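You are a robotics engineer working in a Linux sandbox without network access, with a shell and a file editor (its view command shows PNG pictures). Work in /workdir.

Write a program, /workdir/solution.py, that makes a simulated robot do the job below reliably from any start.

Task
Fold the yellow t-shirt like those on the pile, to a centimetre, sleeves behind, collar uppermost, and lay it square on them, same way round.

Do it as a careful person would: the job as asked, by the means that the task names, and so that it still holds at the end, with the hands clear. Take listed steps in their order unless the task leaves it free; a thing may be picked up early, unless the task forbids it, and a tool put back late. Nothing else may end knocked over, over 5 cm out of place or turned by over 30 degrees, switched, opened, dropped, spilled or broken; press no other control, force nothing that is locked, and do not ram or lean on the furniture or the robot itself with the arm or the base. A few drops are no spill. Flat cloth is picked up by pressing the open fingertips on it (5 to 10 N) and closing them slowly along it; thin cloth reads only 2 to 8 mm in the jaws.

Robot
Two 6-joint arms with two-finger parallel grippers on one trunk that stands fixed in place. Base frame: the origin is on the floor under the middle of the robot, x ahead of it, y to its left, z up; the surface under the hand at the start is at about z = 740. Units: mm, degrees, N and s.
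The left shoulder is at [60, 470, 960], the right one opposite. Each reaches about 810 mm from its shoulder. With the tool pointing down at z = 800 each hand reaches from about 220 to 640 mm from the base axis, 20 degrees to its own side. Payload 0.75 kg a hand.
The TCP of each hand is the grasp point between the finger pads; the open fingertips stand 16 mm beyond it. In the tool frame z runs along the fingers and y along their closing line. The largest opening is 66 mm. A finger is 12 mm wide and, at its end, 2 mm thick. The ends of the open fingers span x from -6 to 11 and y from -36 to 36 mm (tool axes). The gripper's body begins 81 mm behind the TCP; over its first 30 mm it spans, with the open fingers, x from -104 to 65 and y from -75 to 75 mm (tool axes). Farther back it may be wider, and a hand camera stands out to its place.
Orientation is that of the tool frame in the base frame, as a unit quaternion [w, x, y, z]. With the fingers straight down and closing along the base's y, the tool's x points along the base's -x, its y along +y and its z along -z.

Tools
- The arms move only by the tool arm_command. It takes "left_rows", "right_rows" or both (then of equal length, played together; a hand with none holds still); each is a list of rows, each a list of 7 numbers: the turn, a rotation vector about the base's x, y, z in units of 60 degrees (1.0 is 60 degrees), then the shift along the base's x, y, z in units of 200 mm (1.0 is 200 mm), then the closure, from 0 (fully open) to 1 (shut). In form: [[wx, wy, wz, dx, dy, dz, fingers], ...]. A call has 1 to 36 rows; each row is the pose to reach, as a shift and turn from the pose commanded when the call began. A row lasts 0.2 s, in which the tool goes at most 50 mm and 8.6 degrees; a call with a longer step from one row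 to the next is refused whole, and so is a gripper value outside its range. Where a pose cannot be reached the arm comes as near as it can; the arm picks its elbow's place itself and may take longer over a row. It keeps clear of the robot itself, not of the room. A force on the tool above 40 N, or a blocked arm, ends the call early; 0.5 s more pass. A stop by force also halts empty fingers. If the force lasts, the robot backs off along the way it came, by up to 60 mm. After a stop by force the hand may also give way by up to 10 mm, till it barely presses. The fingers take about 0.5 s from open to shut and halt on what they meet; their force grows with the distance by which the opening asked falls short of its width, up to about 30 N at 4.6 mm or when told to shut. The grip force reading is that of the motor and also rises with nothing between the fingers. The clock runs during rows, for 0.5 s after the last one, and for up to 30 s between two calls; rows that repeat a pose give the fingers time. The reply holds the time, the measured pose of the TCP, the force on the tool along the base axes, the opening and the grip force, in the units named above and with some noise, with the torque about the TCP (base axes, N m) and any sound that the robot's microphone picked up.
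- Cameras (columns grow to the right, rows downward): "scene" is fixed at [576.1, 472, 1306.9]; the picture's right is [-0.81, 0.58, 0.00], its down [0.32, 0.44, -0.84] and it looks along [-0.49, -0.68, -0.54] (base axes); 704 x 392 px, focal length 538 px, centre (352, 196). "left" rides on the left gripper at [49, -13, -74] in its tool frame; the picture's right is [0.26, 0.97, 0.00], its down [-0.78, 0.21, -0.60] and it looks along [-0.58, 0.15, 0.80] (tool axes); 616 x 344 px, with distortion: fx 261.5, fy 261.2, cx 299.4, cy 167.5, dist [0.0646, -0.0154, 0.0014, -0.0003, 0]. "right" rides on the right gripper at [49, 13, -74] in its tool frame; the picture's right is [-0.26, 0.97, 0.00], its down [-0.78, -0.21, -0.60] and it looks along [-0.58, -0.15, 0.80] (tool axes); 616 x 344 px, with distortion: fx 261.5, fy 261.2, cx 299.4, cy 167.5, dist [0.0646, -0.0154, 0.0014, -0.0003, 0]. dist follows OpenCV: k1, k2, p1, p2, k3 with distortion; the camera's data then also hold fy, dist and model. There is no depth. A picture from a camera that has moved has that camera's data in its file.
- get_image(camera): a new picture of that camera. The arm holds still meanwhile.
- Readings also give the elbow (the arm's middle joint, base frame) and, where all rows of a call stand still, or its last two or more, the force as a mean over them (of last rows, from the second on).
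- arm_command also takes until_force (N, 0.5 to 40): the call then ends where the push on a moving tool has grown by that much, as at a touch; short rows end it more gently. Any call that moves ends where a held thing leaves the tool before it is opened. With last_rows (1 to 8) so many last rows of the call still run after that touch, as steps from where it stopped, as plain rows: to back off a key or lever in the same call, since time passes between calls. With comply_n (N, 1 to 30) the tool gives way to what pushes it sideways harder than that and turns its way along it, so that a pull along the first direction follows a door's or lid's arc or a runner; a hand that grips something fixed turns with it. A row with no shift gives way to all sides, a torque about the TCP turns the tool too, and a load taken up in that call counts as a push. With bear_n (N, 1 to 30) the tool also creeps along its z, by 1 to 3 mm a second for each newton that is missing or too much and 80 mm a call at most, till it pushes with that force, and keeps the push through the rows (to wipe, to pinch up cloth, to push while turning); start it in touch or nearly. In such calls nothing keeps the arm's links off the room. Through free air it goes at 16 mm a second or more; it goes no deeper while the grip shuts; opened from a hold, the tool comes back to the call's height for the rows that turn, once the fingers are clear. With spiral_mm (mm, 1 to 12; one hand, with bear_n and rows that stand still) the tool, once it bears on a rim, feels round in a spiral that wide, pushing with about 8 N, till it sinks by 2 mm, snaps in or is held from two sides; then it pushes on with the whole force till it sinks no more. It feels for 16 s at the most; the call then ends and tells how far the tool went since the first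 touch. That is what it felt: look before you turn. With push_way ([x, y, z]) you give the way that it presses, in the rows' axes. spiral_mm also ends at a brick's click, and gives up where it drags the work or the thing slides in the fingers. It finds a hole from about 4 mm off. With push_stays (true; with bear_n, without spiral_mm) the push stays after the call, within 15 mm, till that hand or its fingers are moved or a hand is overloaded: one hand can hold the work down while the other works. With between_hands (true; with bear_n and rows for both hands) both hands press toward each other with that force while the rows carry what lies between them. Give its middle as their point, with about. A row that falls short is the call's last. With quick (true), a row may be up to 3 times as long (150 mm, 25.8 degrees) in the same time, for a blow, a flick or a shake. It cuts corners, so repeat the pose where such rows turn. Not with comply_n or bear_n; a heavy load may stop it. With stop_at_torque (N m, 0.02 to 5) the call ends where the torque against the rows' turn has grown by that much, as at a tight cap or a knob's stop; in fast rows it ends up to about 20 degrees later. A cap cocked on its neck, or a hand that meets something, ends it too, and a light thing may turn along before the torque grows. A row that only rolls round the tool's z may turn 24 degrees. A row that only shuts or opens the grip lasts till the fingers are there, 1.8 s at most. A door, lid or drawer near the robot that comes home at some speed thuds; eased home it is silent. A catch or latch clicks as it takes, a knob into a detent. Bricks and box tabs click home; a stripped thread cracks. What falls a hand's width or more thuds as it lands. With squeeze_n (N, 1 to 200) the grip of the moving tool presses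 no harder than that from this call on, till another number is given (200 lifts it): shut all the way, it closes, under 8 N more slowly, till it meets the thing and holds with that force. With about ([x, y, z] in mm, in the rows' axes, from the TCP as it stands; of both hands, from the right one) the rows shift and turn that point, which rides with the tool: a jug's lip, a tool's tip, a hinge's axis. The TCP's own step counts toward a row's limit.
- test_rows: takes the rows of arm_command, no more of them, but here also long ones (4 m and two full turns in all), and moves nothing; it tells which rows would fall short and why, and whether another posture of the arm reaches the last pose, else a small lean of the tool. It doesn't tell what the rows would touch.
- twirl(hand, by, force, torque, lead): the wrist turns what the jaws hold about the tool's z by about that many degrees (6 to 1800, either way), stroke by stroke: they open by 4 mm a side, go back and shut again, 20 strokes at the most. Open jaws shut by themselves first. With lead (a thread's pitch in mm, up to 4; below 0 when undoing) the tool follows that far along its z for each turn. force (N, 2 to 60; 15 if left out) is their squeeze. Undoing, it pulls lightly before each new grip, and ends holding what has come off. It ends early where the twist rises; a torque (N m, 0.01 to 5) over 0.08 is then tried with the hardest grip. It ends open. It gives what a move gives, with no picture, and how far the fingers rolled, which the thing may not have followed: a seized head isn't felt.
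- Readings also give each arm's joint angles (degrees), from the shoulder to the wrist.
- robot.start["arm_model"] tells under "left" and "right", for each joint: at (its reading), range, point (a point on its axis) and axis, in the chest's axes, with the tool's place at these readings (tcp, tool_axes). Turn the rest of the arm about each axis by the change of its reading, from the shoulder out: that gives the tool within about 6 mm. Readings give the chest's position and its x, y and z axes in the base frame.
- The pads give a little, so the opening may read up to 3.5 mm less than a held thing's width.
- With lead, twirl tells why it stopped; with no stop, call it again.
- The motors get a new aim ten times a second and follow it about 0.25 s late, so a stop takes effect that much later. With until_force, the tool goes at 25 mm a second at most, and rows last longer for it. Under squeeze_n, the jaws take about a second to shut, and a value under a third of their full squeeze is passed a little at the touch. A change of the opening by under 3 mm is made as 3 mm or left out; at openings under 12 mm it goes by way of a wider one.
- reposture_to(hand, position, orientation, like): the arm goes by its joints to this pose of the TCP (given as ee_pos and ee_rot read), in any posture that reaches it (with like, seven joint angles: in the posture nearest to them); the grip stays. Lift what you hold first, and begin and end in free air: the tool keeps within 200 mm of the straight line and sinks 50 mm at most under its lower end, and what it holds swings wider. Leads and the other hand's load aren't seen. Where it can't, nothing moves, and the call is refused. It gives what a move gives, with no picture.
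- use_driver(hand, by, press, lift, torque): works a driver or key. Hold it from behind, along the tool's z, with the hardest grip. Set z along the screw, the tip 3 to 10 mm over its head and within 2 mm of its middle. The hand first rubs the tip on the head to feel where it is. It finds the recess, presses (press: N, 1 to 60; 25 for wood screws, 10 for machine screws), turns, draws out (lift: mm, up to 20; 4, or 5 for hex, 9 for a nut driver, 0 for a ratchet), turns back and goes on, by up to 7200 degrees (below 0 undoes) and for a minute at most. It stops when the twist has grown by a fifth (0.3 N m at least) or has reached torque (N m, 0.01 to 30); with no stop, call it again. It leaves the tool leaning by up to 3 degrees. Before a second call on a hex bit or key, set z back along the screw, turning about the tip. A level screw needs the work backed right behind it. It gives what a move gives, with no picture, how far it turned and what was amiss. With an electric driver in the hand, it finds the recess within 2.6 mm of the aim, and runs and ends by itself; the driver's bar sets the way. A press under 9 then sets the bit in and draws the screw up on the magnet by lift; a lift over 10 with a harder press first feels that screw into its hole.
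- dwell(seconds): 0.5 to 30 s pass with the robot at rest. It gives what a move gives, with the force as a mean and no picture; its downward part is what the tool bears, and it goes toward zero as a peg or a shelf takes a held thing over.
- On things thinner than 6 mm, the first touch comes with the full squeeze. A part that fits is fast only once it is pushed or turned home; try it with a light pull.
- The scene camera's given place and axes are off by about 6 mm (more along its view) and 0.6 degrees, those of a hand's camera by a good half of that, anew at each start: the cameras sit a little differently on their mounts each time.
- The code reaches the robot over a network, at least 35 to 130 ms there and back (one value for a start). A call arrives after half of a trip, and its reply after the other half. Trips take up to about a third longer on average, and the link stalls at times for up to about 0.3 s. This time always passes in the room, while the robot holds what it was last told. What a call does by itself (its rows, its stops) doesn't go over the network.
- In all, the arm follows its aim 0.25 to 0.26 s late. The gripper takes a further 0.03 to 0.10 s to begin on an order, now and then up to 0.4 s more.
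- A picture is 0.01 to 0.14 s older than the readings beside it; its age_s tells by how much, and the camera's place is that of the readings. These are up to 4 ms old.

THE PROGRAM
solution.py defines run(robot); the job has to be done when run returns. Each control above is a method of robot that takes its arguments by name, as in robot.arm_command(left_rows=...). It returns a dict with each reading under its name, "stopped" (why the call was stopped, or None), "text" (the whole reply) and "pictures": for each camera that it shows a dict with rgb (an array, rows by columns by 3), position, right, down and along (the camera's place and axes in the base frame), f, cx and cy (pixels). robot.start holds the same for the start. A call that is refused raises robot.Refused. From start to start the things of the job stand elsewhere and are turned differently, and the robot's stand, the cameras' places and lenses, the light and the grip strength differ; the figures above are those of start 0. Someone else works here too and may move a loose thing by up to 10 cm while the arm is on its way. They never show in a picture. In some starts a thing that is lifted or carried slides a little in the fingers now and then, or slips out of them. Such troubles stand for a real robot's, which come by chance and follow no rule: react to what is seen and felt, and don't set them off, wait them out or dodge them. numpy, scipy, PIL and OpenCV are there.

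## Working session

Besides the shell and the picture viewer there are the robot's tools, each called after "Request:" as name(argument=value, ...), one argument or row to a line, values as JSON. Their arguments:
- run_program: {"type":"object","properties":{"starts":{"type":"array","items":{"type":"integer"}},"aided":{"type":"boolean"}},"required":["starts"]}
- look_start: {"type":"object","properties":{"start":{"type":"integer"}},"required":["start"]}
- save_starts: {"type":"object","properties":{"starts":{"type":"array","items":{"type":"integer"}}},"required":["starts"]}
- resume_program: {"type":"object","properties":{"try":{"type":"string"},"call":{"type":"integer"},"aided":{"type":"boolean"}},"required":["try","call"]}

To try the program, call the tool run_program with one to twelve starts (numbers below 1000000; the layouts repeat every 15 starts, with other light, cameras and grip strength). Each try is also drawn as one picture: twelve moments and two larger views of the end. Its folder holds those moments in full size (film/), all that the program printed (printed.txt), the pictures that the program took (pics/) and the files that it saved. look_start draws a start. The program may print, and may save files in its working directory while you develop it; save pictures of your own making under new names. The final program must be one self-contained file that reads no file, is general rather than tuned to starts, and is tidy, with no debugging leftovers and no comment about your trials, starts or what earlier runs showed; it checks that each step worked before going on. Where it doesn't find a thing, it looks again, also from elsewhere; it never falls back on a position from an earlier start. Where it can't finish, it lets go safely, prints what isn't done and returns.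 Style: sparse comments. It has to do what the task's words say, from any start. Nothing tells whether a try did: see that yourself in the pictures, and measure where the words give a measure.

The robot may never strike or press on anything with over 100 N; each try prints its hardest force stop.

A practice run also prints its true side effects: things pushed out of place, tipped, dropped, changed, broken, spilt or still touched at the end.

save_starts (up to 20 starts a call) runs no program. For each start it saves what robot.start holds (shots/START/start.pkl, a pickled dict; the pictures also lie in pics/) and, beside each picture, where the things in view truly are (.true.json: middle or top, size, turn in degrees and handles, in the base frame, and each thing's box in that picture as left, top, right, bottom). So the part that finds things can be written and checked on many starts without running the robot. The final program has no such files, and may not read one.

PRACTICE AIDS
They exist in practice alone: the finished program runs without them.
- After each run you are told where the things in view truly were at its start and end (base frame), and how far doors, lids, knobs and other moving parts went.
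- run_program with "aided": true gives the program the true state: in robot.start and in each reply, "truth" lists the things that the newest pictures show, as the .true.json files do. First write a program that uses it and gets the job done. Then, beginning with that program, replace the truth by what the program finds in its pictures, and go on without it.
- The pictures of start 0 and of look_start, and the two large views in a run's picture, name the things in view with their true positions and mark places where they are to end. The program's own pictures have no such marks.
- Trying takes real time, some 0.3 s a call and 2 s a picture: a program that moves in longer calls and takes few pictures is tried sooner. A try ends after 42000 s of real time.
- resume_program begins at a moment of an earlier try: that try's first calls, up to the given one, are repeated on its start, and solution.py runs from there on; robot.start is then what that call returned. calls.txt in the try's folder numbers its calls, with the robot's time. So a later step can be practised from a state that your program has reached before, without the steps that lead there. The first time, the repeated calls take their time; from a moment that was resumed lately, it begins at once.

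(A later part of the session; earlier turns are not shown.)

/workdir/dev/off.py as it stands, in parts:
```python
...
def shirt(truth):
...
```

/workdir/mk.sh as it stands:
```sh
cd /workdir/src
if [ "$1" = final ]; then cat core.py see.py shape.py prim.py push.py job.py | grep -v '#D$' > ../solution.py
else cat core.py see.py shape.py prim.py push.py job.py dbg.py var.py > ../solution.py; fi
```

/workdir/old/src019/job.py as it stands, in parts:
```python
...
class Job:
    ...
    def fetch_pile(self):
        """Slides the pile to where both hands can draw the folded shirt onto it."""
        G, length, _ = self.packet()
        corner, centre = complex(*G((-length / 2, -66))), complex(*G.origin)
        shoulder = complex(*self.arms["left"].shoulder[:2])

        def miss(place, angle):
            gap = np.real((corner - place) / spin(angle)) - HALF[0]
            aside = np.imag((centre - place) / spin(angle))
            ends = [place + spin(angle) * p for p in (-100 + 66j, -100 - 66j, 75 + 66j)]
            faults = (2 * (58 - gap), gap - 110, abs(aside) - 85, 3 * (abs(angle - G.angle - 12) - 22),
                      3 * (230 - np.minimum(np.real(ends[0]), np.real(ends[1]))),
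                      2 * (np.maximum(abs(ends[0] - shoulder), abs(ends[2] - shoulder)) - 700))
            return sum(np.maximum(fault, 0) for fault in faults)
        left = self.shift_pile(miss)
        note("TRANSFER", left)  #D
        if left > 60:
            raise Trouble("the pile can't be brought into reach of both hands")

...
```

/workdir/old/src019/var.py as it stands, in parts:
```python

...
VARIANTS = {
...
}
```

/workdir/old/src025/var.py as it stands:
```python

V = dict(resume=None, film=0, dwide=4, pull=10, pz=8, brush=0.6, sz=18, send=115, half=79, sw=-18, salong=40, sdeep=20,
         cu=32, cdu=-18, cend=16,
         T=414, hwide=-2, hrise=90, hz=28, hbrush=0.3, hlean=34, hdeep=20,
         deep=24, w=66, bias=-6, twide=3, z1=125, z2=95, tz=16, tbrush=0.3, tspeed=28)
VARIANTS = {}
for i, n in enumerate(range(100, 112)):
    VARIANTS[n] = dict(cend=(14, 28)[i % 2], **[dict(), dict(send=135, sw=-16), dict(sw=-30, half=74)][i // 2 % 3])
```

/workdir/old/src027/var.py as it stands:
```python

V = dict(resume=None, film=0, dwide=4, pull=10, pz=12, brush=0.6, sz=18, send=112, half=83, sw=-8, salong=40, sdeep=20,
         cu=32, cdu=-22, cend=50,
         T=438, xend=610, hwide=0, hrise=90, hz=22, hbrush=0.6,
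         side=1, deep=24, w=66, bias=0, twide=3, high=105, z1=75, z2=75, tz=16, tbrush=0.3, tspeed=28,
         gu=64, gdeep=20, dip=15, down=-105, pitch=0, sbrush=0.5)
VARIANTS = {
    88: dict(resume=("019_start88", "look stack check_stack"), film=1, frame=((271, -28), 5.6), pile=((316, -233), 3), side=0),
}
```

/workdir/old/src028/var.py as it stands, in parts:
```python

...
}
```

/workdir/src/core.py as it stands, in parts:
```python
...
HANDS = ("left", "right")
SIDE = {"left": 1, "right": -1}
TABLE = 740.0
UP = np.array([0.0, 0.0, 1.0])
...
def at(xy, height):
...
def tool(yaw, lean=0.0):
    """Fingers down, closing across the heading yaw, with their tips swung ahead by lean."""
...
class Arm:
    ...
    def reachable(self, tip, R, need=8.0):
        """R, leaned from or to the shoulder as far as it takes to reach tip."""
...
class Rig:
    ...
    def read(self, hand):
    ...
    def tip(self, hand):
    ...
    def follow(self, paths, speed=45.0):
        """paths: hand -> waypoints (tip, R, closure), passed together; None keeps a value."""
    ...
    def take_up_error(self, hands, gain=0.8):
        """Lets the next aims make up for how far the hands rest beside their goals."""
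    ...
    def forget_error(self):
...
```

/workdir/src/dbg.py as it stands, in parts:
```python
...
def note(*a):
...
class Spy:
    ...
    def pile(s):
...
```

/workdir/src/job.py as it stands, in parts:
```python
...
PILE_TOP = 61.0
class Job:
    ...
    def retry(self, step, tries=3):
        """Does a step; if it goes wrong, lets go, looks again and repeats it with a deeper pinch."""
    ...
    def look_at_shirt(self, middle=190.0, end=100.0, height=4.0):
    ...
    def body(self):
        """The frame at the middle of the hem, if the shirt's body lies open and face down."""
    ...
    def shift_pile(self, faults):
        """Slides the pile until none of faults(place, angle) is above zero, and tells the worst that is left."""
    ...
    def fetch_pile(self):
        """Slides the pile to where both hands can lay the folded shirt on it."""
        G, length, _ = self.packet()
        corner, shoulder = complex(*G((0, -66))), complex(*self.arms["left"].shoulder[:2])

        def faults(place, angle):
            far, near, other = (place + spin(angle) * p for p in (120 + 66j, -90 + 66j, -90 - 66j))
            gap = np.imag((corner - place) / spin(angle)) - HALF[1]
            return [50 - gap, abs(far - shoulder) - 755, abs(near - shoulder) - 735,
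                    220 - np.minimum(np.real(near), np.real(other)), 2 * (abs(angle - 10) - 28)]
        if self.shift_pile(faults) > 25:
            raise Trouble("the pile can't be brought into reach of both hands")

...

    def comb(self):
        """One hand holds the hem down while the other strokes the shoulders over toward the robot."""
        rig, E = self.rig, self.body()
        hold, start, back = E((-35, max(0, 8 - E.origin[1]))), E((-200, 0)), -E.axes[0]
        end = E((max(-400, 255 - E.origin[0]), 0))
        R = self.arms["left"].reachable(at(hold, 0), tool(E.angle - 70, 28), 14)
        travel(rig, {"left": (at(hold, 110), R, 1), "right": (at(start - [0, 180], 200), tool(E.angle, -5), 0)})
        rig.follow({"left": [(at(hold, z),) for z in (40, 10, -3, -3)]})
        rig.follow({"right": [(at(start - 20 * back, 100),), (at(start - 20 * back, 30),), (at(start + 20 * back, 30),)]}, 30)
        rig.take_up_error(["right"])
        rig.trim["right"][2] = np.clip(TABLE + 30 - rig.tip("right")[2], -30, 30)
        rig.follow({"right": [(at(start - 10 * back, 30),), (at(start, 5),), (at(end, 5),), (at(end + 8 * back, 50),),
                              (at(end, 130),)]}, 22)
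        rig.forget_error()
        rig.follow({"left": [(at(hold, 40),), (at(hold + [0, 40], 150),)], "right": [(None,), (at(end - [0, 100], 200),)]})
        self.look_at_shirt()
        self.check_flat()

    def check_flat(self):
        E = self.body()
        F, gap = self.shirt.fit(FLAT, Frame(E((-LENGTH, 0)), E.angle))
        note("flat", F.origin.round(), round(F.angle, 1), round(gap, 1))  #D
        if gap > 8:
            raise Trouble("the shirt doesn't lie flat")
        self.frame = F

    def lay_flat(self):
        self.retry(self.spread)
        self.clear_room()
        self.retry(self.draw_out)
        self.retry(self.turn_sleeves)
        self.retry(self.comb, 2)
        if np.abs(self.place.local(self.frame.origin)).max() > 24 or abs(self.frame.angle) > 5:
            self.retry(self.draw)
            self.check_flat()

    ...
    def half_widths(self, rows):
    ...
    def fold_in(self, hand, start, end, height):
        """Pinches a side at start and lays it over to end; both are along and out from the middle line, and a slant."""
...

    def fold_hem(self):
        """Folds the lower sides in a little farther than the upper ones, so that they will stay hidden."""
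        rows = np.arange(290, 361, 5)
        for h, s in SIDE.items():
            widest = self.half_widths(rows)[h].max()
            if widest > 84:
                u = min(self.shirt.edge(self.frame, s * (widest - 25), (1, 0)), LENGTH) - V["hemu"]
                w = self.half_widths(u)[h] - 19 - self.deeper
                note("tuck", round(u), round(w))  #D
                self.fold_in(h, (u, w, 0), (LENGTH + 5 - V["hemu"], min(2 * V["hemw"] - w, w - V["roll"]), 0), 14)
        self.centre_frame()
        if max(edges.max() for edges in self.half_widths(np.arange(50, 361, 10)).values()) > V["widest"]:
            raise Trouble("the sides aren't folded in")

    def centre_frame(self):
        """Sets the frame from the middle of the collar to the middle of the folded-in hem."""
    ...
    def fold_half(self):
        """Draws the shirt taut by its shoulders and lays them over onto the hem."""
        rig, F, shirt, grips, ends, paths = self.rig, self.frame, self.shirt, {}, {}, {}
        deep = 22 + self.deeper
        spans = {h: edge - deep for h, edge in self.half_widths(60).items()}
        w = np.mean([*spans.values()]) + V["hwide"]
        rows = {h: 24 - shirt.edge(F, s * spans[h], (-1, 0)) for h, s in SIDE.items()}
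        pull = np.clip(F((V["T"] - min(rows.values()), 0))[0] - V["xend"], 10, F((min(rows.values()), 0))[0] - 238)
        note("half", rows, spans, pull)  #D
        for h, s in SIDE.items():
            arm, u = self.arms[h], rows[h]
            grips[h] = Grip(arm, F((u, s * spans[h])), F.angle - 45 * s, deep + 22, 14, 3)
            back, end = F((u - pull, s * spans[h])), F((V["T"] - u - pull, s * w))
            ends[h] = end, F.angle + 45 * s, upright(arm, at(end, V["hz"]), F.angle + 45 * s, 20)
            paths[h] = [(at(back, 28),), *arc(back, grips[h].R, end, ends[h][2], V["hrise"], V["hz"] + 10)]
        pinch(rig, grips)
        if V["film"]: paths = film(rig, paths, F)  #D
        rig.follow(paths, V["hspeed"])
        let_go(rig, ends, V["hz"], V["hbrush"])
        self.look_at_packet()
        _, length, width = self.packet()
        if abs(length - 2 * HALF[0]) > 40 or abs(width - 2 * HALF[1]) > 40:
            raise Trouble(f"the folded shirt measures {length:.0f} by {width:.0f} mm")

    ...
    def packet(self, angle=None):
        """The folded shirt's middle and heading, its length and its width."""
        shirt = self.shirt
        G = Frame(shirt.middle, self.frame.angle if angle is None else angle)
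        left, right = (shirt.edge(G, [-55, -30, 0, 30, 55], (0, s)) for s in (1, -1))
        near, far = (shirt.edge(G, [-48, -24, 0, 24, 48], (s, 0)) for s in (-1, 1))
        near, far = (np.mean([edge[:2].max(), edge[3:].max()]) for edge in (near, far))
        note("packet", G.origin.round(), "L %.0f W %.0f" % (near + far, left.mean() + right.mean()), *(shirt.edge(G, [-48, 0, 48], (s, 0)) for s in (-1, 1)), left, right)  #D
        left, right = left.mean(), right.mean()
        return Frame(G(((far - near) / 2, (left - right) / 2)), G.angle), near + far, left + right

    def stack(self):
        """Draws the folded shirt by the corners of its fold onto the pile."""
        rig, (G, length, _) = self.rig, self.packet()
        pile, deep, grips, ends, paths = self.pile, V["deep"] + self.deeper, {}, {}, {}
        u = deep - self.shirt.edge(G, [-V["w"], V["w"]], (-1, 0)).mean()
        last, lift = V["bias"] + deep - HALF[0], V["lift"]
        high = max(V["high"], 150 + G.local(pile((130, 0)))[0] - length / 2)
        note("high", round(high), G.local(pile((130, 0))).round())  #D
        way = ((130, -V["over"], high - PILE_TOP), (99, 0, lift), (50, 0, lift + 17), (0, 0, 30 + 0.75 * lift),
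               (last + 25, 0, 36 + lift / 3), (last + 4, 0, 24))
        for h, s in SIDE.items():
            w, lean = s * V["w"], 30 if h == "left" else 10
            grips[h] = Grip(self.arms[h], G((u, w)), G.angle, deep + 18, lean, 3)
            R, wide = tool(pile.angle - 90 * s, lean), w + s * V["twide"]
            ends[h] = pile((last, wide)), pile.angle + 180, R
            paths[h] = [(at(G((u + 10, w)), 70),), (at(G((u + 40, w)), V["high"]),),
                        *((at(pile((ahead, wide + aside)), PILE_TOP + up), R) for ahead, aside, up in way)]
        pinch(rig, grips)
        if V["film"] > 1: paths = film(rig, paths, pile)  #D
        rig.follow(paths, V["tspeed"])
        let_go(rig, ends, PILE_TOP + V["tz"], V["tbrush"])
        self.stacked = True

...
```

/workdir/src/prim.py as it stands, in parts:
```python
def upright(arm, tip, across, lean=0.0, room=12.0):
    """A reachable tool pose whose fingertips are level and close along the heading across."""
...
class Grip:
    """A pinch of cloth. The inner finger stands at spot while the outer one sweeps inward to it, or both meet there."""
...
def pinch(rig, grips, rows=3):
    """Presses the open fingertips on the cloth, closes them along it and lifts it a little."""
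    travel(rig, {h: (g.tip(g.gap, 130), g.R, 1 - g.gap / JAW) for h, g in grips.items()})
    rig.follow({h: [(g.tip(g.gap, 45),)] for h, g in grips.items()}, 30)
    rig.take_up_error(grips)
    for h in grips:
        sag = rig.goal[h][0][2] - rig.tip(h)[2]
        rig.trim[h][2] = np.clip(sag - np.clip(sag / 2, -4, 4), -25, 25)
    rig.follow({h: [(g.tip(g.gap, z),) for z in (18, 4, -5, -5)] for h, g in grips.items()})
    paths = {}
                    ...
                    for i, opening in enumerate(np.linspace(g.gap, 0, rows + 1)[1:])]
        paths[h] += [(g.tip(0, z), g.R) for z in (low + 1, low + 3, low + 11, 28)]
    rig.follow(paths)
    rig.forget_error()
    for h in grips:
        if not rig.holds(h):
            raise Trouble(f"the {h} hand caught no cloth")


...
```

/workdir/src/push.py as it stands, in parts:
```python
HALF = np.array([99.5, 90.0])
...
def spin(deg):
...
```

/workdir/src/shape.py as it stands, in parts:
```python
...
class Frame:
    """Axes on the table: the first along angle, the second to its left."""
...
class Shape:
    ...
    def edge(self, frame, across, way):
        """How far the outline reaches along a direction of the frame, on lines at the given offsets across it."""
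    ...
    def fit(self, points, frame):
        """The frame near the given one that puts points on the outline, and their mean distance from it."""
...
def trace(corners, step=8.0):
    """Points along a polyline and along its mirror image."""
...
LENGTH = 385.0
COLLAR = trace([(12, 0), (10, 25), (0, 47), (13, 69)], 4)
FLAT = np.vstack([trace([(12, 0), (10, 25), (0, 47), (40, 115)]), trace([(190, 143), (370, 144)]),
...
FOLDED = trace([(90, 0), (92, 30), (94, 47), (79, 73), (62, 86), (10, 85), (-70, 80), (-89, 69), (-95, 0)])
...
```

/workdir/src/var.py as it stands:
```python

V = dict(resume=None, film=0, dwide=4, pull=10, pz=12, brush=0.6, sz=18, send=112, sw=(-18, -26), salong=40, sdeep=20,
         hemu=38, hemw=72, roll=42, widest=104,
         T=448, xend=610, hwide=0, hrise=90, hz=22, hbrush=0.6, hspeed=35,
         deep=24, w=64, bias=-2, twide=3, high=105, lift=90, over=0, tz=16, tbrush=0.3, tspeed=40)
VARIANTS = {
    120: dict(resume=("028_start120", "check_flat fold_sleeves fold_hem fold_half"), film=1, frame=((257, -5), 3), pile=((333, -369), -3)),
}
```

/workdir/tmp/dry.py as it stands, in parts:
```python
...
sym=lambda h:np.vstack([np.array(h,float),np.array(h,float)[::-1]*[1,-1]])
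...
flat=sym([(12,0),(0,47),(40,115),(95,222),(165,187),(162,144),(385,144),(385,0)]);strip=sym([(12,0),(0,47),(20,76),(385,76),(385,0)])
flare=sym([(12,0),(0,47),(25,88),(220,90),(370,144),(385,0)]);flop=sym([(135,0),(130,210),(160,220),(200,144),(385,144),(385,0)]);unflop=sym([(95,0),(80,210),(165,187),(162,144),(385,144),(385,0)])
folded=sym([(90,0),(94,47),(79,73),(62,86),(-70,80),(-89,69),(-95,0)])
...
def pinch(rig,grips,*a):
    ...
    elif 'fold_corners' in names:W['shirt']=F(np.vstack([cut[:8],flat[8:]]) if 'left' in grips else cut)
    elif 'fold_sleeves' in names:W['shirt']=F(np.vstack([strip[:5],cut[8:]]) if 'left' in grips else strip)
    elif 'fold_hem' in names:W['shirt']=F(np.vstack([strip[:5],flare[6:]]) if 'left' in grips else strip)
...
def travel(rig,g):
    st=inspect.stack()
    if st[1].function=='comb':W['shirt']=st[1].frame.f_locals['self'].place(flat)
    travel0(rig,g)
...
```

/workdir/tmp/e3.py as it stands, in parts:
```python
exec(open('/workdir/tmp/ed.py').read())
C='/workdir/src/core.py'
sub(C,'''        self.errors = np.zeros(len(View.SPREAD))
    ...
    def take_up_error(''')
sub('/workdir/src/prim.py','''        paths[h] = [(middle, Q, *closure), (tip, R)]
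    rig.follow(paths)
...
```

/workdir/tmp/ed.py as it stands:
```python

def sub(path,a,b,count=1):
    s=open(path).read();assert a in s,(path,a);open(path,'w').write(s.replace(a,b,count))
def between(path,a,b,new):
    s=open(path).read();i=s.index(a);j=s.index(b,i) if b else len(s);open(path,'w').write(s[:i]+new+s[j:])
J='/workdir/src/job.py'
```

```bash
cd /workdir; python - <<'EOP'
exec(open('/workdir/tmp/ed.py').read())
between(J,"    def comb(self):","    def check_flat(self):",'''    def comb(self, E, hand):
        """Strokes a shoulder over toward the robot while the other hand holds the hem down."""
        rig, s, other = self.rig, SIDE[hand], HANDS[hand == "left"]
        arm, holder, back = self.arms[hand], self.arms[other], -E.axes[0]
        hold = min((E((-35, s * w)) for w in range(50, -70, -5)),
                   key=lambda xy: max(np.linalg.norm(xy - holder.shoulder[:2]), 712))
        start, end = E((-215, s * V["cw"])), E((max(-400, 252 - E((0, s * V["cw"]))[0]), s * V["cw"]))
        R0, R = (upright(arm, at(xy, 5), E.angle + 90 - 30 * s, -4, 8) for xy in (start - 20 * back, end))
        Q = holder.reachable(at(hold, 0), tool(E.angle + 70 * s, 28), 14)
        travel(rig, {other: (at(hold, 110), Q, 1), hand: (at(start + [0, 180 * s], 200), R0, 0)})
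        rig.follow({other: [(at(hold, z),) for z in (40, 10, -3, -3)]})
        rig.follow({hand: [(at(start + along * back, z),) for along, z in ((-20, 100), (-20, 30), (20, 30))]}, 30)
        rig.take_up_error([hand])
        rig.trim[hand][2] = np.clip(TABLE + 30 - rig.tip(hand)[2], -30, 30)
        rig.follow({hand: [(at(start - 10 * back, 30),), (at(start, V["cz"]),), (at(end, V["cz"]), R),
                           (at(end + 8 * back, 50),), (at(end, 130),)]}, 22)
        rig.forget_error()
        rig.follow({other: [(at(hold, 40),), (at(hold - [0, 60 * s], 150),)],
                    hand: [(None,), (at(end + [20, 140 * s], 200),)]})

    def smooth_shoulders(self):
        lines = np.arange(30, 131, 10)
        for count in range(4):
            E = self.body()
            short = {h: np.mean(LENGTH - np.interp(lines, *SHOULDER) - self.shirt.edge(E, s * lines, (-1, 0)))
                     for h, s in SIDE.items()}
            note("short", count, np.round([*short.values()]))  #D
            rolled = [h for h in HANDS if short[h] > 6 + 3 * count]
            if not rolled or count == 3:
                return self.check_flat()
            for h in rolled:
                self.comb(E, h)
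            self.look_at_shirt()

''')
sub(J,"self.retry(self.comb, 2)","self.retry(self.smooth_shoulders, 2)")
sub('/workdir/src/shape.py',"COLLAR = trace(","SHOULDER = (25, 47, 115, 222), (10, 0, 40, 95)\nCOLLAR = trace(")
between(J,"    def fold_hem(self):","        self.centre_frame()\n        if max(edges",'''    def fold_hem(self):
        """Folds the lower sides in a little farther than the upper ones, so that they will stay hidden."""
        rows = np.arange(300, 361, 5)
        flares = self.half_widths(rows)
        for h, s in SIDE.items():
            flare = flares[h].max()
            if flare > 80:
                u = min(self.shirt.edge(self.frame, s * (self.half_widths(rows)[h].max() - 25), (1, 0)), LENGTH) - V["hemu"]
                w = self.half_widths(u)[h] - 19 - self.deeper
                carry = max(2 * (flare - V["hemw"]), V["roll"])
                note("tuck", round(u), round(w), round(carry))  #D
                self.fold_in(h, (u, w, 0), (u + V["hdu"] + 0.5 * max(flare - 110, 0), w - carry, 0), 14)
''')
sub(J,'''        G = Frame(shirt.middle, self.frame.angle if angle is None else angle)
''','''        G = shirt.fit(FOLDED, Frame(shirt.middle, self.frame.angle if angle is None else angle))[0]
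''')
sub(J,'''note("packet", G.origin.round(), "L''','''note("packet", G.origin.round(), round(G.angle), round(self.frame.angle), "L''')
between(J,"        u = deep - self.shirt.edge(G, [-V","        pinch(rig, grips)\n        if V[\"film\"] > 1",'''        lift = V["lift"]
        high = max(V["high"], 150 + G.local(pile((120, 0)))[0] - length / 2)
        note("high", round(high), G.local(pile((120, 0))).round())  #D
        for h, s in SIDE.items():
            w, lean = s * V["w"], 30 if h == "left" else 10
            u = deep - self.shirt.edge(G, w, (-1, 0))
            grips[h] = Grip(self.arms[h], G((u, w)), G.angle, deep + 18, lean, 3)
            R, wide, last = tool(pile.angle - 90 * s, lean), w + s * V["twide"], u + V["bias"]
            ends[h] = pile((last, wide)), pile.angle + 180, R
            way = ((130, 130, high - PILE_TOP), (120, 0, high - PILE_TOP + 15), (95, 0, lift), (50, 0, lift + 17),
                   (0, 0, 30 + 0.75 * lift), (last + 25, 0, 36 + lift / 3), (last + 4, 0, 24))
            paths[h] = [(at(G((u + 10, w)), 70),), (at(G((u + 35, w)), V["high"]),),
                        *((at(pile((ahead, wide + aside)), PILE_TOP + up), R) for ahead, aside, up in way)]
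''')
between(J,"        corner, shoulder = complex(*G((0, -66)))","        if self.shift_pile(faults) > 25",'''        shoulder = complex(*self.arms["left"].shoulder[:2])
        keep_off = [(complex(*G(p)), gap) for p, gap in (((-90, -64), 48), ((-20, -90), 15), ((80, -90), 15))]

        def faults(place, angle):
            def distance(p):
                local = (p - place) / spin(angle)
                return np.hypot(np.maximum(abs(local.real) - HALF[0], 0), np.maximum(abs(local.imag) - HALF[1], 0))
            far, near, other = (place + spin(angle) * p for p in (120 + 66j, -90 + 66j, -90 - 66j))
            return [*(gap - distance(p) for p, gap in keep_off), abs(far - shoulder) - 755, abs(near - shoulder) - 735,
                    220 - np.minimum(np.real(near), np.real(other)), 2 * (abs(angle - 10) - 28),
                    0.3 * (np.real(place) - 450)]
''')
sub(J,"G, length, _ = self.packet()\n        shoulder","G = self.packet()[0]\n        shoulder")
sub('/workdir/src/core.py','''        paths[h] += [(g.tip(0, z), g.R) for z in (low + 1, low + 3, low + 11, 28)]
    rig.follow(paths)
''','''        paths[h] += [(g.tip(0, z), g.R) for z in (low + 1, low + 3, low + 11, 28)]
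    try:
        rig.follow(paths)
    except Trouble as why:
        print(f"pinch: {why}; closing with less pressure")
        rig.follow({h: [(rig.tip(h) + up * UP, None, 1) for up in (5, 6, 7, 25)] for h in grips})
''')
open('/workdir/src/var.py','w').write('''
V = dict(resume=None, film=0, dwide=4, pull=10, pz=12, brush=0.6, sz=18, send=112, sw=(-26, -34), salong=40, sdeep=20,
         cw=48, cz=5, hemu=38, hemw=86, roll=38, hdu=3, widest=104,
         T=432, xend=610, hwide=0, hrise=90, hz=22, hbrush=0.6, hspeed=35,
         deep=24, w=64, bias=-8, twide=3, high=105, lift=90, tz=16, tbrush=0.3, tspeed=40)
VARIANTS = {}
for i, n in enumerate(range(124, 136)):
    VARIANTS[n] = dict(cz=(5, 7)[i % 2], **[dict(), dict(hbrush=1.0), dict(hrise=120)][i % 3], **[dict(), dict(sw=(-32, -40), roll=46)][i // 6])
''')
sub('/workdir/tmp/dry.py',"if st[1].function=='comb':","if st[1].function=='comb':")
sub('/workdir/tmp/dry.py',"F(np.vstack([strip[:5],cut[8:]]) if 'left' in grips else strip)","F(np.vstack([flare[:6],flat[8:]]) if 'left' in grips else flare)")
sub('/workdir/tmp/dry.py',"flare=sym([(12,0),(0,47),(25,88),(220,90),(370,144),(385,0)])","flare=sym([(12,0),(0,47),(25,78),(220,80),(385,104),(385,0)])")
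EOP
sh mk.sh; timeout 560 python tmp/dry.py 124 125 126 127 128 129 130 131 132 133 134 135 136 137 138 2>&1 | cut -c1-230
```

```text
== 124 (380, -417, 6)
~~~~~~^^^^^^^^^^^^^^^^^^
  File "/workdir/solution.py", line 757, in retry
    return step()
  File "/workdir/solution.py", line 1038, in lay_flat
    self.retry(self.smooth_shoulders, 2)
    ~~~~~~~~~~^^^^^^^^^^^^^^^^^^^^^^^^^^
  File "/workdir/solution.py", line 757, in retry
    return step()
  File "/workdir/solution.py", line 1022, in smooth_shoulders
    self.comb(E, h)
    ~~~~~~~~~^^^^^^
  File "/workdir/solution.py", line 997, in comb
    start, end = E((-215, s * V["cw"])), E((max(-400, 252 - E((0, s * V["cw"]))[0]), s * V["cw"]))
                              ~^^^^^^
KeyError: 'cw'

 t=70
== 125 (326, -330, 13)
~~~~~~^^^^^^^^^^^^^^^^^^
  File "/workdir/solution.py", line 757, in retry
    return step()
  File "/workdir/solution.py", line 1038, in lay_flat
    self.retry(self.smooth_shoulders, 2)
    ~~~~~~~~~~^^^^^^^^^^^^^^^^^^^^^^^^^^
  File "/workdir/solution.py", line 757, in retry
    return step()
  File "/workdir/solution.py", line 1022, in smooth_shoulders
    self.comb(E, h)
    ~~~~~~~~~^^^^^^
  File "/workdir/solution.py", line 997, in comb
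    start, end = E((-215, s * V["cw"])), E((max(-400, 252 - E((0, s * V["cw"]))[0]), s * V["cw"]))
                              ~^^^^^^
KeyError: 'cw'

 t=70
== 126 (506, -248, 28)
 clear:r(531,-338,8)~~~~~~^^^^^^^^^^^^^^^^^^
  File "/workdir/solution.py", line 757, in retry
    return step()
  File "/workdir/solution.py", line 1038, in lay_flat
    self.retry(self.smooth_shoulders, 2)
    ~~~~~~~~~~^^^^^^^^^^^^^^^^^^^^^^^^^^
  File "/workdir/solution.py", line 757, in retry
    return step()
  File "/workdir/solution.py", line 1022, in smooth_shoulders
    self.comb(E, h)
    ~~~~~~~~~^^^^^^
  File "/workdir/solution.py", line 997, in comb
    start, end = E((-215, s * V["cw"])), E((max(-400, 252 - E((0, s * V["cw"]))[0]), s * V["cw"]))
                              ~^^^^^^
KeyError: 'cw'

 retur:r(506,-253,26) t=100
== 127 (444, -279, 27)
 clear:r(488,-353,25)~~~~~~^^^^^^^^^^^^^^^^^^
  File "/workdir/solution.py", line 757, in retry
    return step()
  File "/workdir/solution.py", line 1038, in lay_flat
    self.retry(self.smooth_shoulders, 2)
    ~~~~~~~~~~^^^^^^^^^^^^^^^^^^^^^^^^^^
  File "/workdir/solution.py", line 757, in retry
    return step()
  File "/workdir/solution.py", line 1022, in smooth_shoulders
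    self.comb(E, h)
    ~~~~~~~~~^^^^^^
  File "/workdir/solution.py", line 997, in comb
    start, end = E((-215, s * V["cw"])), E((max(-400, 252 - E((0, s * V["cw"]))[0]), s * V["cw"]))
                              ~^^^^^^
KeyError: 'cw'

 retur:r(445,-277,23) t=101
== 128 (436, -234, -9)
 clear:r(410,-338,-6)~~~~~~^^^^^^^^^^^^^^^^^^
  File "/workdir/solution.py", line 757, in retry
    return step()
  File "/workdir/solution.py", line 1038, in lay_flat
    self.retry(self.smooth_shoulders, 2)
    ~~~~~~~~~~^^^^^^^^^^^^^^^^^^^^^^^^^^
  File "/workdir/solution.py", line 757, in retry
    return step()
  File "/workdir/solution.py", line 1022, in smooth_shoulders
    self.comb(E, h)
    ~~~~~~~~~^^^^^^
  File "/workdir/solution.py", line 997, in comb
    start, end = E((-215, s * V["cw"])), E((max(-400, 252 - E((0, s * V["cw"]))[0]), s * V["cw"]))
                              ~^^^^^^
KeyError: 'cw'

 retur:r(406,-271,11) retur:r(437,-265,7) t=110
== 129 (341, -170, -16)
 clear:r(319,-167,0) clear:r(348,-273,28) clear:r(399,-357,29)~~~~~~^^^^^^^^^^^^^^^^^^
  File "/workdir/solution.py", line 757, in retry
    return step()
  File "/workdir/solution.py", line 1038, in lay_flat
    self.retry(self.smooth_shoulders, 2)
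    ~~~~~~~~~~^^^^^^^^^^^^^^^^^^^^^^^^^^
  File "/workdir/solution.py", line 757, in retry
    return step()
  File "/workdir/solution.py", line 1022, in smooth_shoulders
    self.comb(E, h)
    ~~~~~~~~~^^^^^^
  File "/workdir/solution.py", line 997, in comb
    start, end = E((-215, s * V["cw"])), E((max(-400, 252 - E((0, s * V["cw"]))[0]), s * V["cw"]))
                              ~^^^^^^
KeyError: 'cw'

 retur:r(381,-274,0) retur:r(381,-263,4)Not done: the pile isn't back in its place
 t=139
== 130 (504, -377, 2)
~~~~~~^^^^^^^^^^^^^^^^^^
  File "/workdir/solution.py", line 757, in retry
    return step()
  File "/workdir/solution.py", line 1038, in lay_flat
    self.retry(self.smooth_shoulders, 2)
    ~~~~~~~~~~^^^^^^^^^^^^^^^^^^^^^^^^^^
  File "/workdir/solution.py", line 757, in retry
    return step()
  File "/workdir/solution.py", line 1022, in smooth_shoulders
    self.comb(E, h)
    ~~~~~~~~~^^^^^^
  File "/workdir/solution.py", line 997, in comb
    start, end = E((-215, s * V["cw"])), E((max(-400, 252 - E((0, s * V["cw"]))[0]), s * V["cw"]))
                              ~^^^^^^
KeyError: 'cw'

 t=71
== 131 (472, -287, 31)
 clear:r(505,-350,23)~~~~~~^^^^^^^^^^^^^^^^^^
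  File "/workdir/solution.py", line 757, in retry
    return step()
  File "/workdir/solution.py", line 1038, in lay_flat
    self.retry(self.smooth_shoulders, 2)
    ~~~~~~~~~~^^^^^^^^^^^^^^^^^^^^^^^^^^
  File "/workdir/solution.py", line 757, in retry
    return step()
  File "/workdir/solution.py", line 1022, in smooth_shoulders
    self.comb(E, h)
    ~~~~~~~~~^^^^^^
  File "/workdir/solution.py", line 997, in comb
    start, end = E((-215, s * V["cw"])), E((max(-400, 252 - E((0, s * V["cw"]))[0]), s * V["cw"]))
                              ~^^^^^^
KeyError: 'cw'

 retur:r(473,-284,26) t=99
== 132 (366, -243, 3)
 clear:r(355,-336,-7)~~~~~~^^^^^^^^^^^^^^^^^^
  File "/workdir/solution.py", line 757, in retry
    return step()
  File "/workdir/solution.py", line 1038, in lay_flat
    self.retry(self.smooth_shoulders, 2)
    ~~~~~~~~~~^^^^^^^^^^^^^^^^^^^^^^^^^^
  File "/workdir/solution.py", line 757, in retry
    return step()
  File "/workdir/solution.py", line 1022, in smooth_shoulders
    self.comb(E, h)
    ~~~~~~~~~^^^^^^
  File "/workdir/solution.py", line 997, in comb
    start, end = E((-215, s * V["cw"])), E((max(-400, 252 - E((0, s * V["cw"]))[0]), s * V["cw"]))
                              ~^^^^^^
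KeyError: 'cw'

 retur:r(360,-278,2) t=101
== 133 (457, -324, -31)
 clear:r(503,-351,-29)~~~~~~^^^^^^^^^^^^^^^^^^
  File "/workdir/solution.py", line 757, in retry
    return step()
  File "/workdir/solution.py", line 1038, in lay_flat
    self.retry(self.smooth_shoulders, 2)
    ~~~~~~~~~~^^^^^^^^^^^^^^^^^^^^^^^^^^
  File "/workdir/solution.py", line 757, in retry
    return step()
  File "/workdir/solution.py", line 1022, in smooth_shoulders
    self.comb(E, h)
    ~~~~~~~~~^^^^^^
  File "/workdir/solution.py", line 997, in comb
    start, end = E((-215, s * V["cw"])), E((max(-400, 252 - E((0, s * V["cw"]))[0]), s * V["cw"]))
                              ~^^^^^^
KeyError: 'cw'

 retur:r(464,-324,-37) t=99
== 134 (353, -411, 0)
~~~~~~^^^^^^^^^^^^^^^^^^
  File "/workdir/solution.py", line 757, in retry
    return step()
  File "/workdir/solution.py", line 1038, in lay_flat
    self.retry(self.smooth_shoulders, 2)
    ~~~~~~~~~~^^^^^^^^^^^^^^^^^^^^^^^^^^
  File "/workdir/solution.py", line 757, in retry
    return step()
  File "/workdir/solution.py", line 1022, in smooth_shoulders
    self.comb(E, h)
    ~~~~~~~~~^^^^^^
  File "/workdir/solution.py", line 997, in comb
    start, end = E((-215, s * V["cw"])), E((max(-400, 252 - E((0, s * V["cw"]))[0]), s * V["cw"]))
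                              ~^^^^^^
KeyError: 'cw'

 t=70
== 135 (333, -369, -3)
~~~~~~^^^^^^^^^^^^^^^^^^
  File "/workdir/solution.py", line 757, in retry
    return step()
  File "/workdir/solution.py", line 1038, in lay_flat
    self.retry(self.smooth_shoulders, 2)
    ~~~~~~~~~~^^^^^^^^^^^^^^^^^^^^^^^^^^
  File "/workdir/solution.py", line 757, in retry
    return step()
  File "/workdir/solution.py", line 1022, in smooth_shoulders
    self.comb(E, h)
    ~~~~~~~~~^^^^^^
  File "/workdir/solution.py", line 997, in comb
    start, end = E((-215, s * V["cw"])), E((max(-400, 252 - E((0, s * V["cw"]))[0]), s * V["cw"]))
                              ~^^^^^^
KeyError: 'cw'

 t=71
== 136 (544, -160, 12)
 clear:r(568,-261,3) clear:r(572,-324,-1)~~~~~~^^^^^^^^^^^^^^^^^^
  File "/workdir/solution.py", line 757, in retry
    return step()
  File "/workdir/solution.py", line 1038, in lay_flat
    self.retry(self.smooth_shoulders, 2)
    ~~~~~~~~~~^^^^^^^^^^^^^^^^^^^^^^^^^^
  File "/workdir/solution.py", line 757, in retry
    return step()
  File "/workdir/solution.py", line 1022, in smooth_shoulders
    self.comb(E, h)
    ~~~~~~~~~^^^^^^
  File "/workdir/solution.py", line 997, in comb
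    start, end = E((-215, s * V["cw"])), E((max(-400, 252 - E((0, s * V["cw"]))[0]), s * V["cw"]))
                              ~^^^^^^
KeyError: 'cw'

 retur:r(559,-237,8) retur:r(558,-219,0)Not done: the pile isn't back in its place
 t=123
== 137 (425, -164, 2)
 clear:r(431,-269,-6) clear:r(429,-316,-1)~~~~~~^^^^^^^^^^^^^^^^^^
  File "/workdir/solution.py", line 757, in retry
    return step()
  File "/workdir/solution.py", line 1038, in lay_flat
    self.retry(self.smooth_shoulders, 2)
    ~~~~~~~~~~^^^^^^^^^^^^^^^^^^^^^^^^^^
  File "/workdir/solution.py", line 757, in retry
    return step()
  File "/workdir/solution.py", line 1022, in smooth_shoulders
    self.comb(E, h)
    ~~~~~~~~~^^^^^^
  File "/workdir/solution.py", line 997, in comb
    start, end = E((-215, s * V["cw"])), E((max(-400, 252 - E((0, s * V["cw"]))[0]), s * V["cw"]))
                              ~^^^^^^
KeyError: 'cw'

 retur:r(424,-265,16)Not done: the pile isn't back in its place
 t=114
== 138 (420, -316, -16)
 clear:r(414,-337,-14)~~~~~~^^^^^^^^^^^^^^^^^^
  File "/workdir/solution.py", line 757, in retry
    return step()
  File "/workdir/solution.py", line 1038, in lay_flat
    self.retry(self.smooth_shoulders, 2)
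    ~~~~~~~~~~^^^^^^^^^^^^^^^^^^^^^^^^^^
  File "/workdir/solution.py", line 757, in retry
    return step()
  File "/workdir/solution.py", line 1022, in smooth_shoulders
    self.comb(E, h)
    ~~~~~~~~~^^^^^^
  File "/workdir/solution.py", line 997, in comb
    start, end = E((-215, s * V["cw"])), E((max(-400, 252 - E((0, s * V["cw"]))[0]), s * V["cw"]))
                              ~^^^^^^
KeyError: 'cw'

 t=89Traceback (most recent call last):
  File "<stdin>", line 83, in <module>
  File "<string>", line 3, in sub
AssertionError: ('/workdir/src/core.py', '        paths[h] += [(g.tip(0, z), g.R) for z in (low + 1, low + 3, low + 11, 28)]\n    rig.follow(paths)\n')
```

```bash
cd /workdir; python - <<'EOP' || exit
exec(open('/workdir/tmp/ed.py').read())
sub('/workdir/src/prim.py','''        paths[h] += [(g.tip(0, z), g.R) for z in (low + 1, low + 3, low + 11, 28)]
    rig.follow(paths)
''','''        paths[h] += [(g.tip(0, z), g.R) for z in (low + 1, low + 3, low + 11, 28)]
    try:
        rig.follow(paths)
    except Trouble as why:
        print(f"pinch: {why}; closing with less pressure")
        rig.follow({h: [(rig.tip(h) + up * UP, None, 1) for up in (5, 6, 7, 25)] for h in grips})
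''')
open('/workdir/src/var.py','w').write('''
V = dict(resume=None, film=0, dwide=4, pull=10, pz=12, brush=0.6, sz=18, send=112, sw=(-26, -34), salong=40, sdeep=20,
         cw=48, cz=5, hemu=38, hemw=86, roll=38, hdu=3, widest=104,
         T=432, xend=610, hwide=0, hrise=90, hz=22, hbrush=0.6, hspeed=35,
         deep=24, w=64, bias=-8, twide=3, high=105, lift=90, tz=16, tbrush=0.3, tspeed=40)
VARIANTS = {}
for i, n in enumerate(range(124, 136)):
    VARIANTS[n] = dict(cz=(5, 7)[i % 2], **[dict(), dict(hbrush=1.0), dict(hrise=120)][i % 3], **[dict(), dict(sw=(-32, -40), roll=46)][i // 6])
''')
sub('/workdir/tmp/dry.py',"F(np.vstack([strip[:5],cut[8:]]) if 'left' in grips else strip)","F(np.vstack([flare[:6],flat[8:]]) if 'left' in grips else flare)")
sub('/workdir/tmp/dry.py',"flare=sym([(12,0),(0,47),(25,88),(220,90),(370,144),(385,0)])","flare=sym([(12,0),(0,47),(25,78),(220,80),(385,104),(385,0)])")
EOP
sh mk.sh; timeout 100 python tmp/dry.py 124 2>&1 | cut -c1-230 | tail -12
```

```text
== 124 (380, -417, 6)
 fetch:r(354,-301,9) fetch:r(346,-256,15)stacked 188 by 168 mm, 0 mm off the pile's middle
 retur:r(355,-293,14) retur:r(374,-416,7) t=267
```

```bash
cd /workdir; timeout 560 python tmp/dry.py 125 126 127 128 129 130 131 132 133 134 135 136 137 138 2>&1 | cut -c1-230 | head -70
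```

```text
== 125 (326, -330, 13)
 fetch:r(333,-215,-10) fetch:l(332,-226,0)stacked 187 by 168 mm, 0 mm off the pile's middle
 retur:r(335,-324,14) t=256
== 126 (506, -248, 28)
 clear:r(531,-338,8) fetch:r(516,-299,34) fetch:r(454,-205,23)stacked 188 by 168 mm, 0 mm off the pile's middle
 retur:r(477,-195,22) retur:r(497,-246,20) t=282
== 127 (444, -279, 27)
 clear:r(488,-353,25) fetch:r(430,-244,25) fetch:r(417,-213,22)stacked 187 by 167 mm, 0 mm off the pile's middle
 retur:r(445,-283,21) t=273
== 128 (436, -234, -9)
 clear:r(410,-338,-6) fetch:r(394,-223,12)stacked 187 by 168 mm, 0 mm off the pile's middle
 retur:r(413,-314,5) retur:r(430,-232,-18) t=274
== 129 (341, -170, -16)
 clear:r(319,-167,0) clear:r(348,-273,28) clear:r(399,-357,29) fetch:r(348,-245,23)stacked 187 by 167 mm, 0 mm off the pile's middle
 retur:r(346,-171,-14) t=290
== 130 (504, -377, 2)
 fetch:r(481,-316,37) fetch:r(429,-236,18) fetch:r(427,-230,24)stacked 186 by 167 mm, 0 mm off the pile's middle
 retur:r(482,-340,23) retur:r(491,-377,4) t=279
== 131 (472, -287, 31)
 clear:r(505,-350,23) fetch:r(488,-322,39) fetch:r(423,-224,23)stacked 187 by 168 mm, 0 mm off the pile's middle
 retur:r(471,-297,32) t=273
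== 132 (366, -243, 3)
 clear:r(355,-336,-7) fetch:r(348,-246,9)stacked 188 by 166 mm, 0 mm off the pile's middle
 t=250
== 133 (457, -324, -31)
 clear:r(503,-351,-29)   ROOM right 2 [ 609. -439.  809.] -15
   ROOM right 3 [ 606. -438.  799.] -39
   ROOM right 4 [ 604. -438.  789.] -22
   ROOM right 2 [ 601. -436.  768.] -20
   ROOM right 3 [ 600. -434.  768.] -40
   ROOM right 4 [ 600. -432.  768.] -15
 fetch:r(402,-280,-35) fetch:r(363,-262,-15) fetch:r(365,-227,7)stacked 188 by 166 mm, 0 mm off the pile's middle
 retur:r(383,-331,0) retur:r(392,-292,-22) retur:r(458,-327,-29) t=306
== 134 (353, -411, 0)
 fetch:r(346,-290,10) fetch:r(341,-269,16)stacked 187 by 169 mm, 0 mm off the pile's middle
 retur:r(347,-292,12) retur:r(352,-411,2) t=267
== 135 (333, -369, -3)
 fetch:r(333,-249,6)stacked 189 by 168 mm, 1 mm off the pile's middle
 retur:r(335,-372,0) t=247
== 136 (544, -160, 12)
 clear:r(568,-261,3) clear:r(572,-324,-1) fetch:r(562,-284,29) fetch:r(508,-193,21)stacked 186 by 168 mm, 0 mm off the pile's middle
 retur:r(542,-181,18) retur:r(536,-159,15) t=296
== 137 (425, -164, 2)
 clear:r(431,-269,-6) clear:r(429,-316,-1) fetch:r(401,-211,17)stacked 187 by 168 mm, 0 mm off the pile's middle
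 retur:r(424,-205,13) retur:r(420,-172,3) t=284
== 138 (420, -316, -16)
 clear:r(414,-337,-14) fetch:r(407,-262,19) fetch:r(399,-239,18)stacked 190 by 168 mm, 0 mm off the pile's middle
 retur:r(405,-306,-14) t=272
```

```bash
cd /workdir; sed -i 's/range(124, 136)/range(125, 137)/' src/var.py; sh mk.sh
```

```text
(no output)
```

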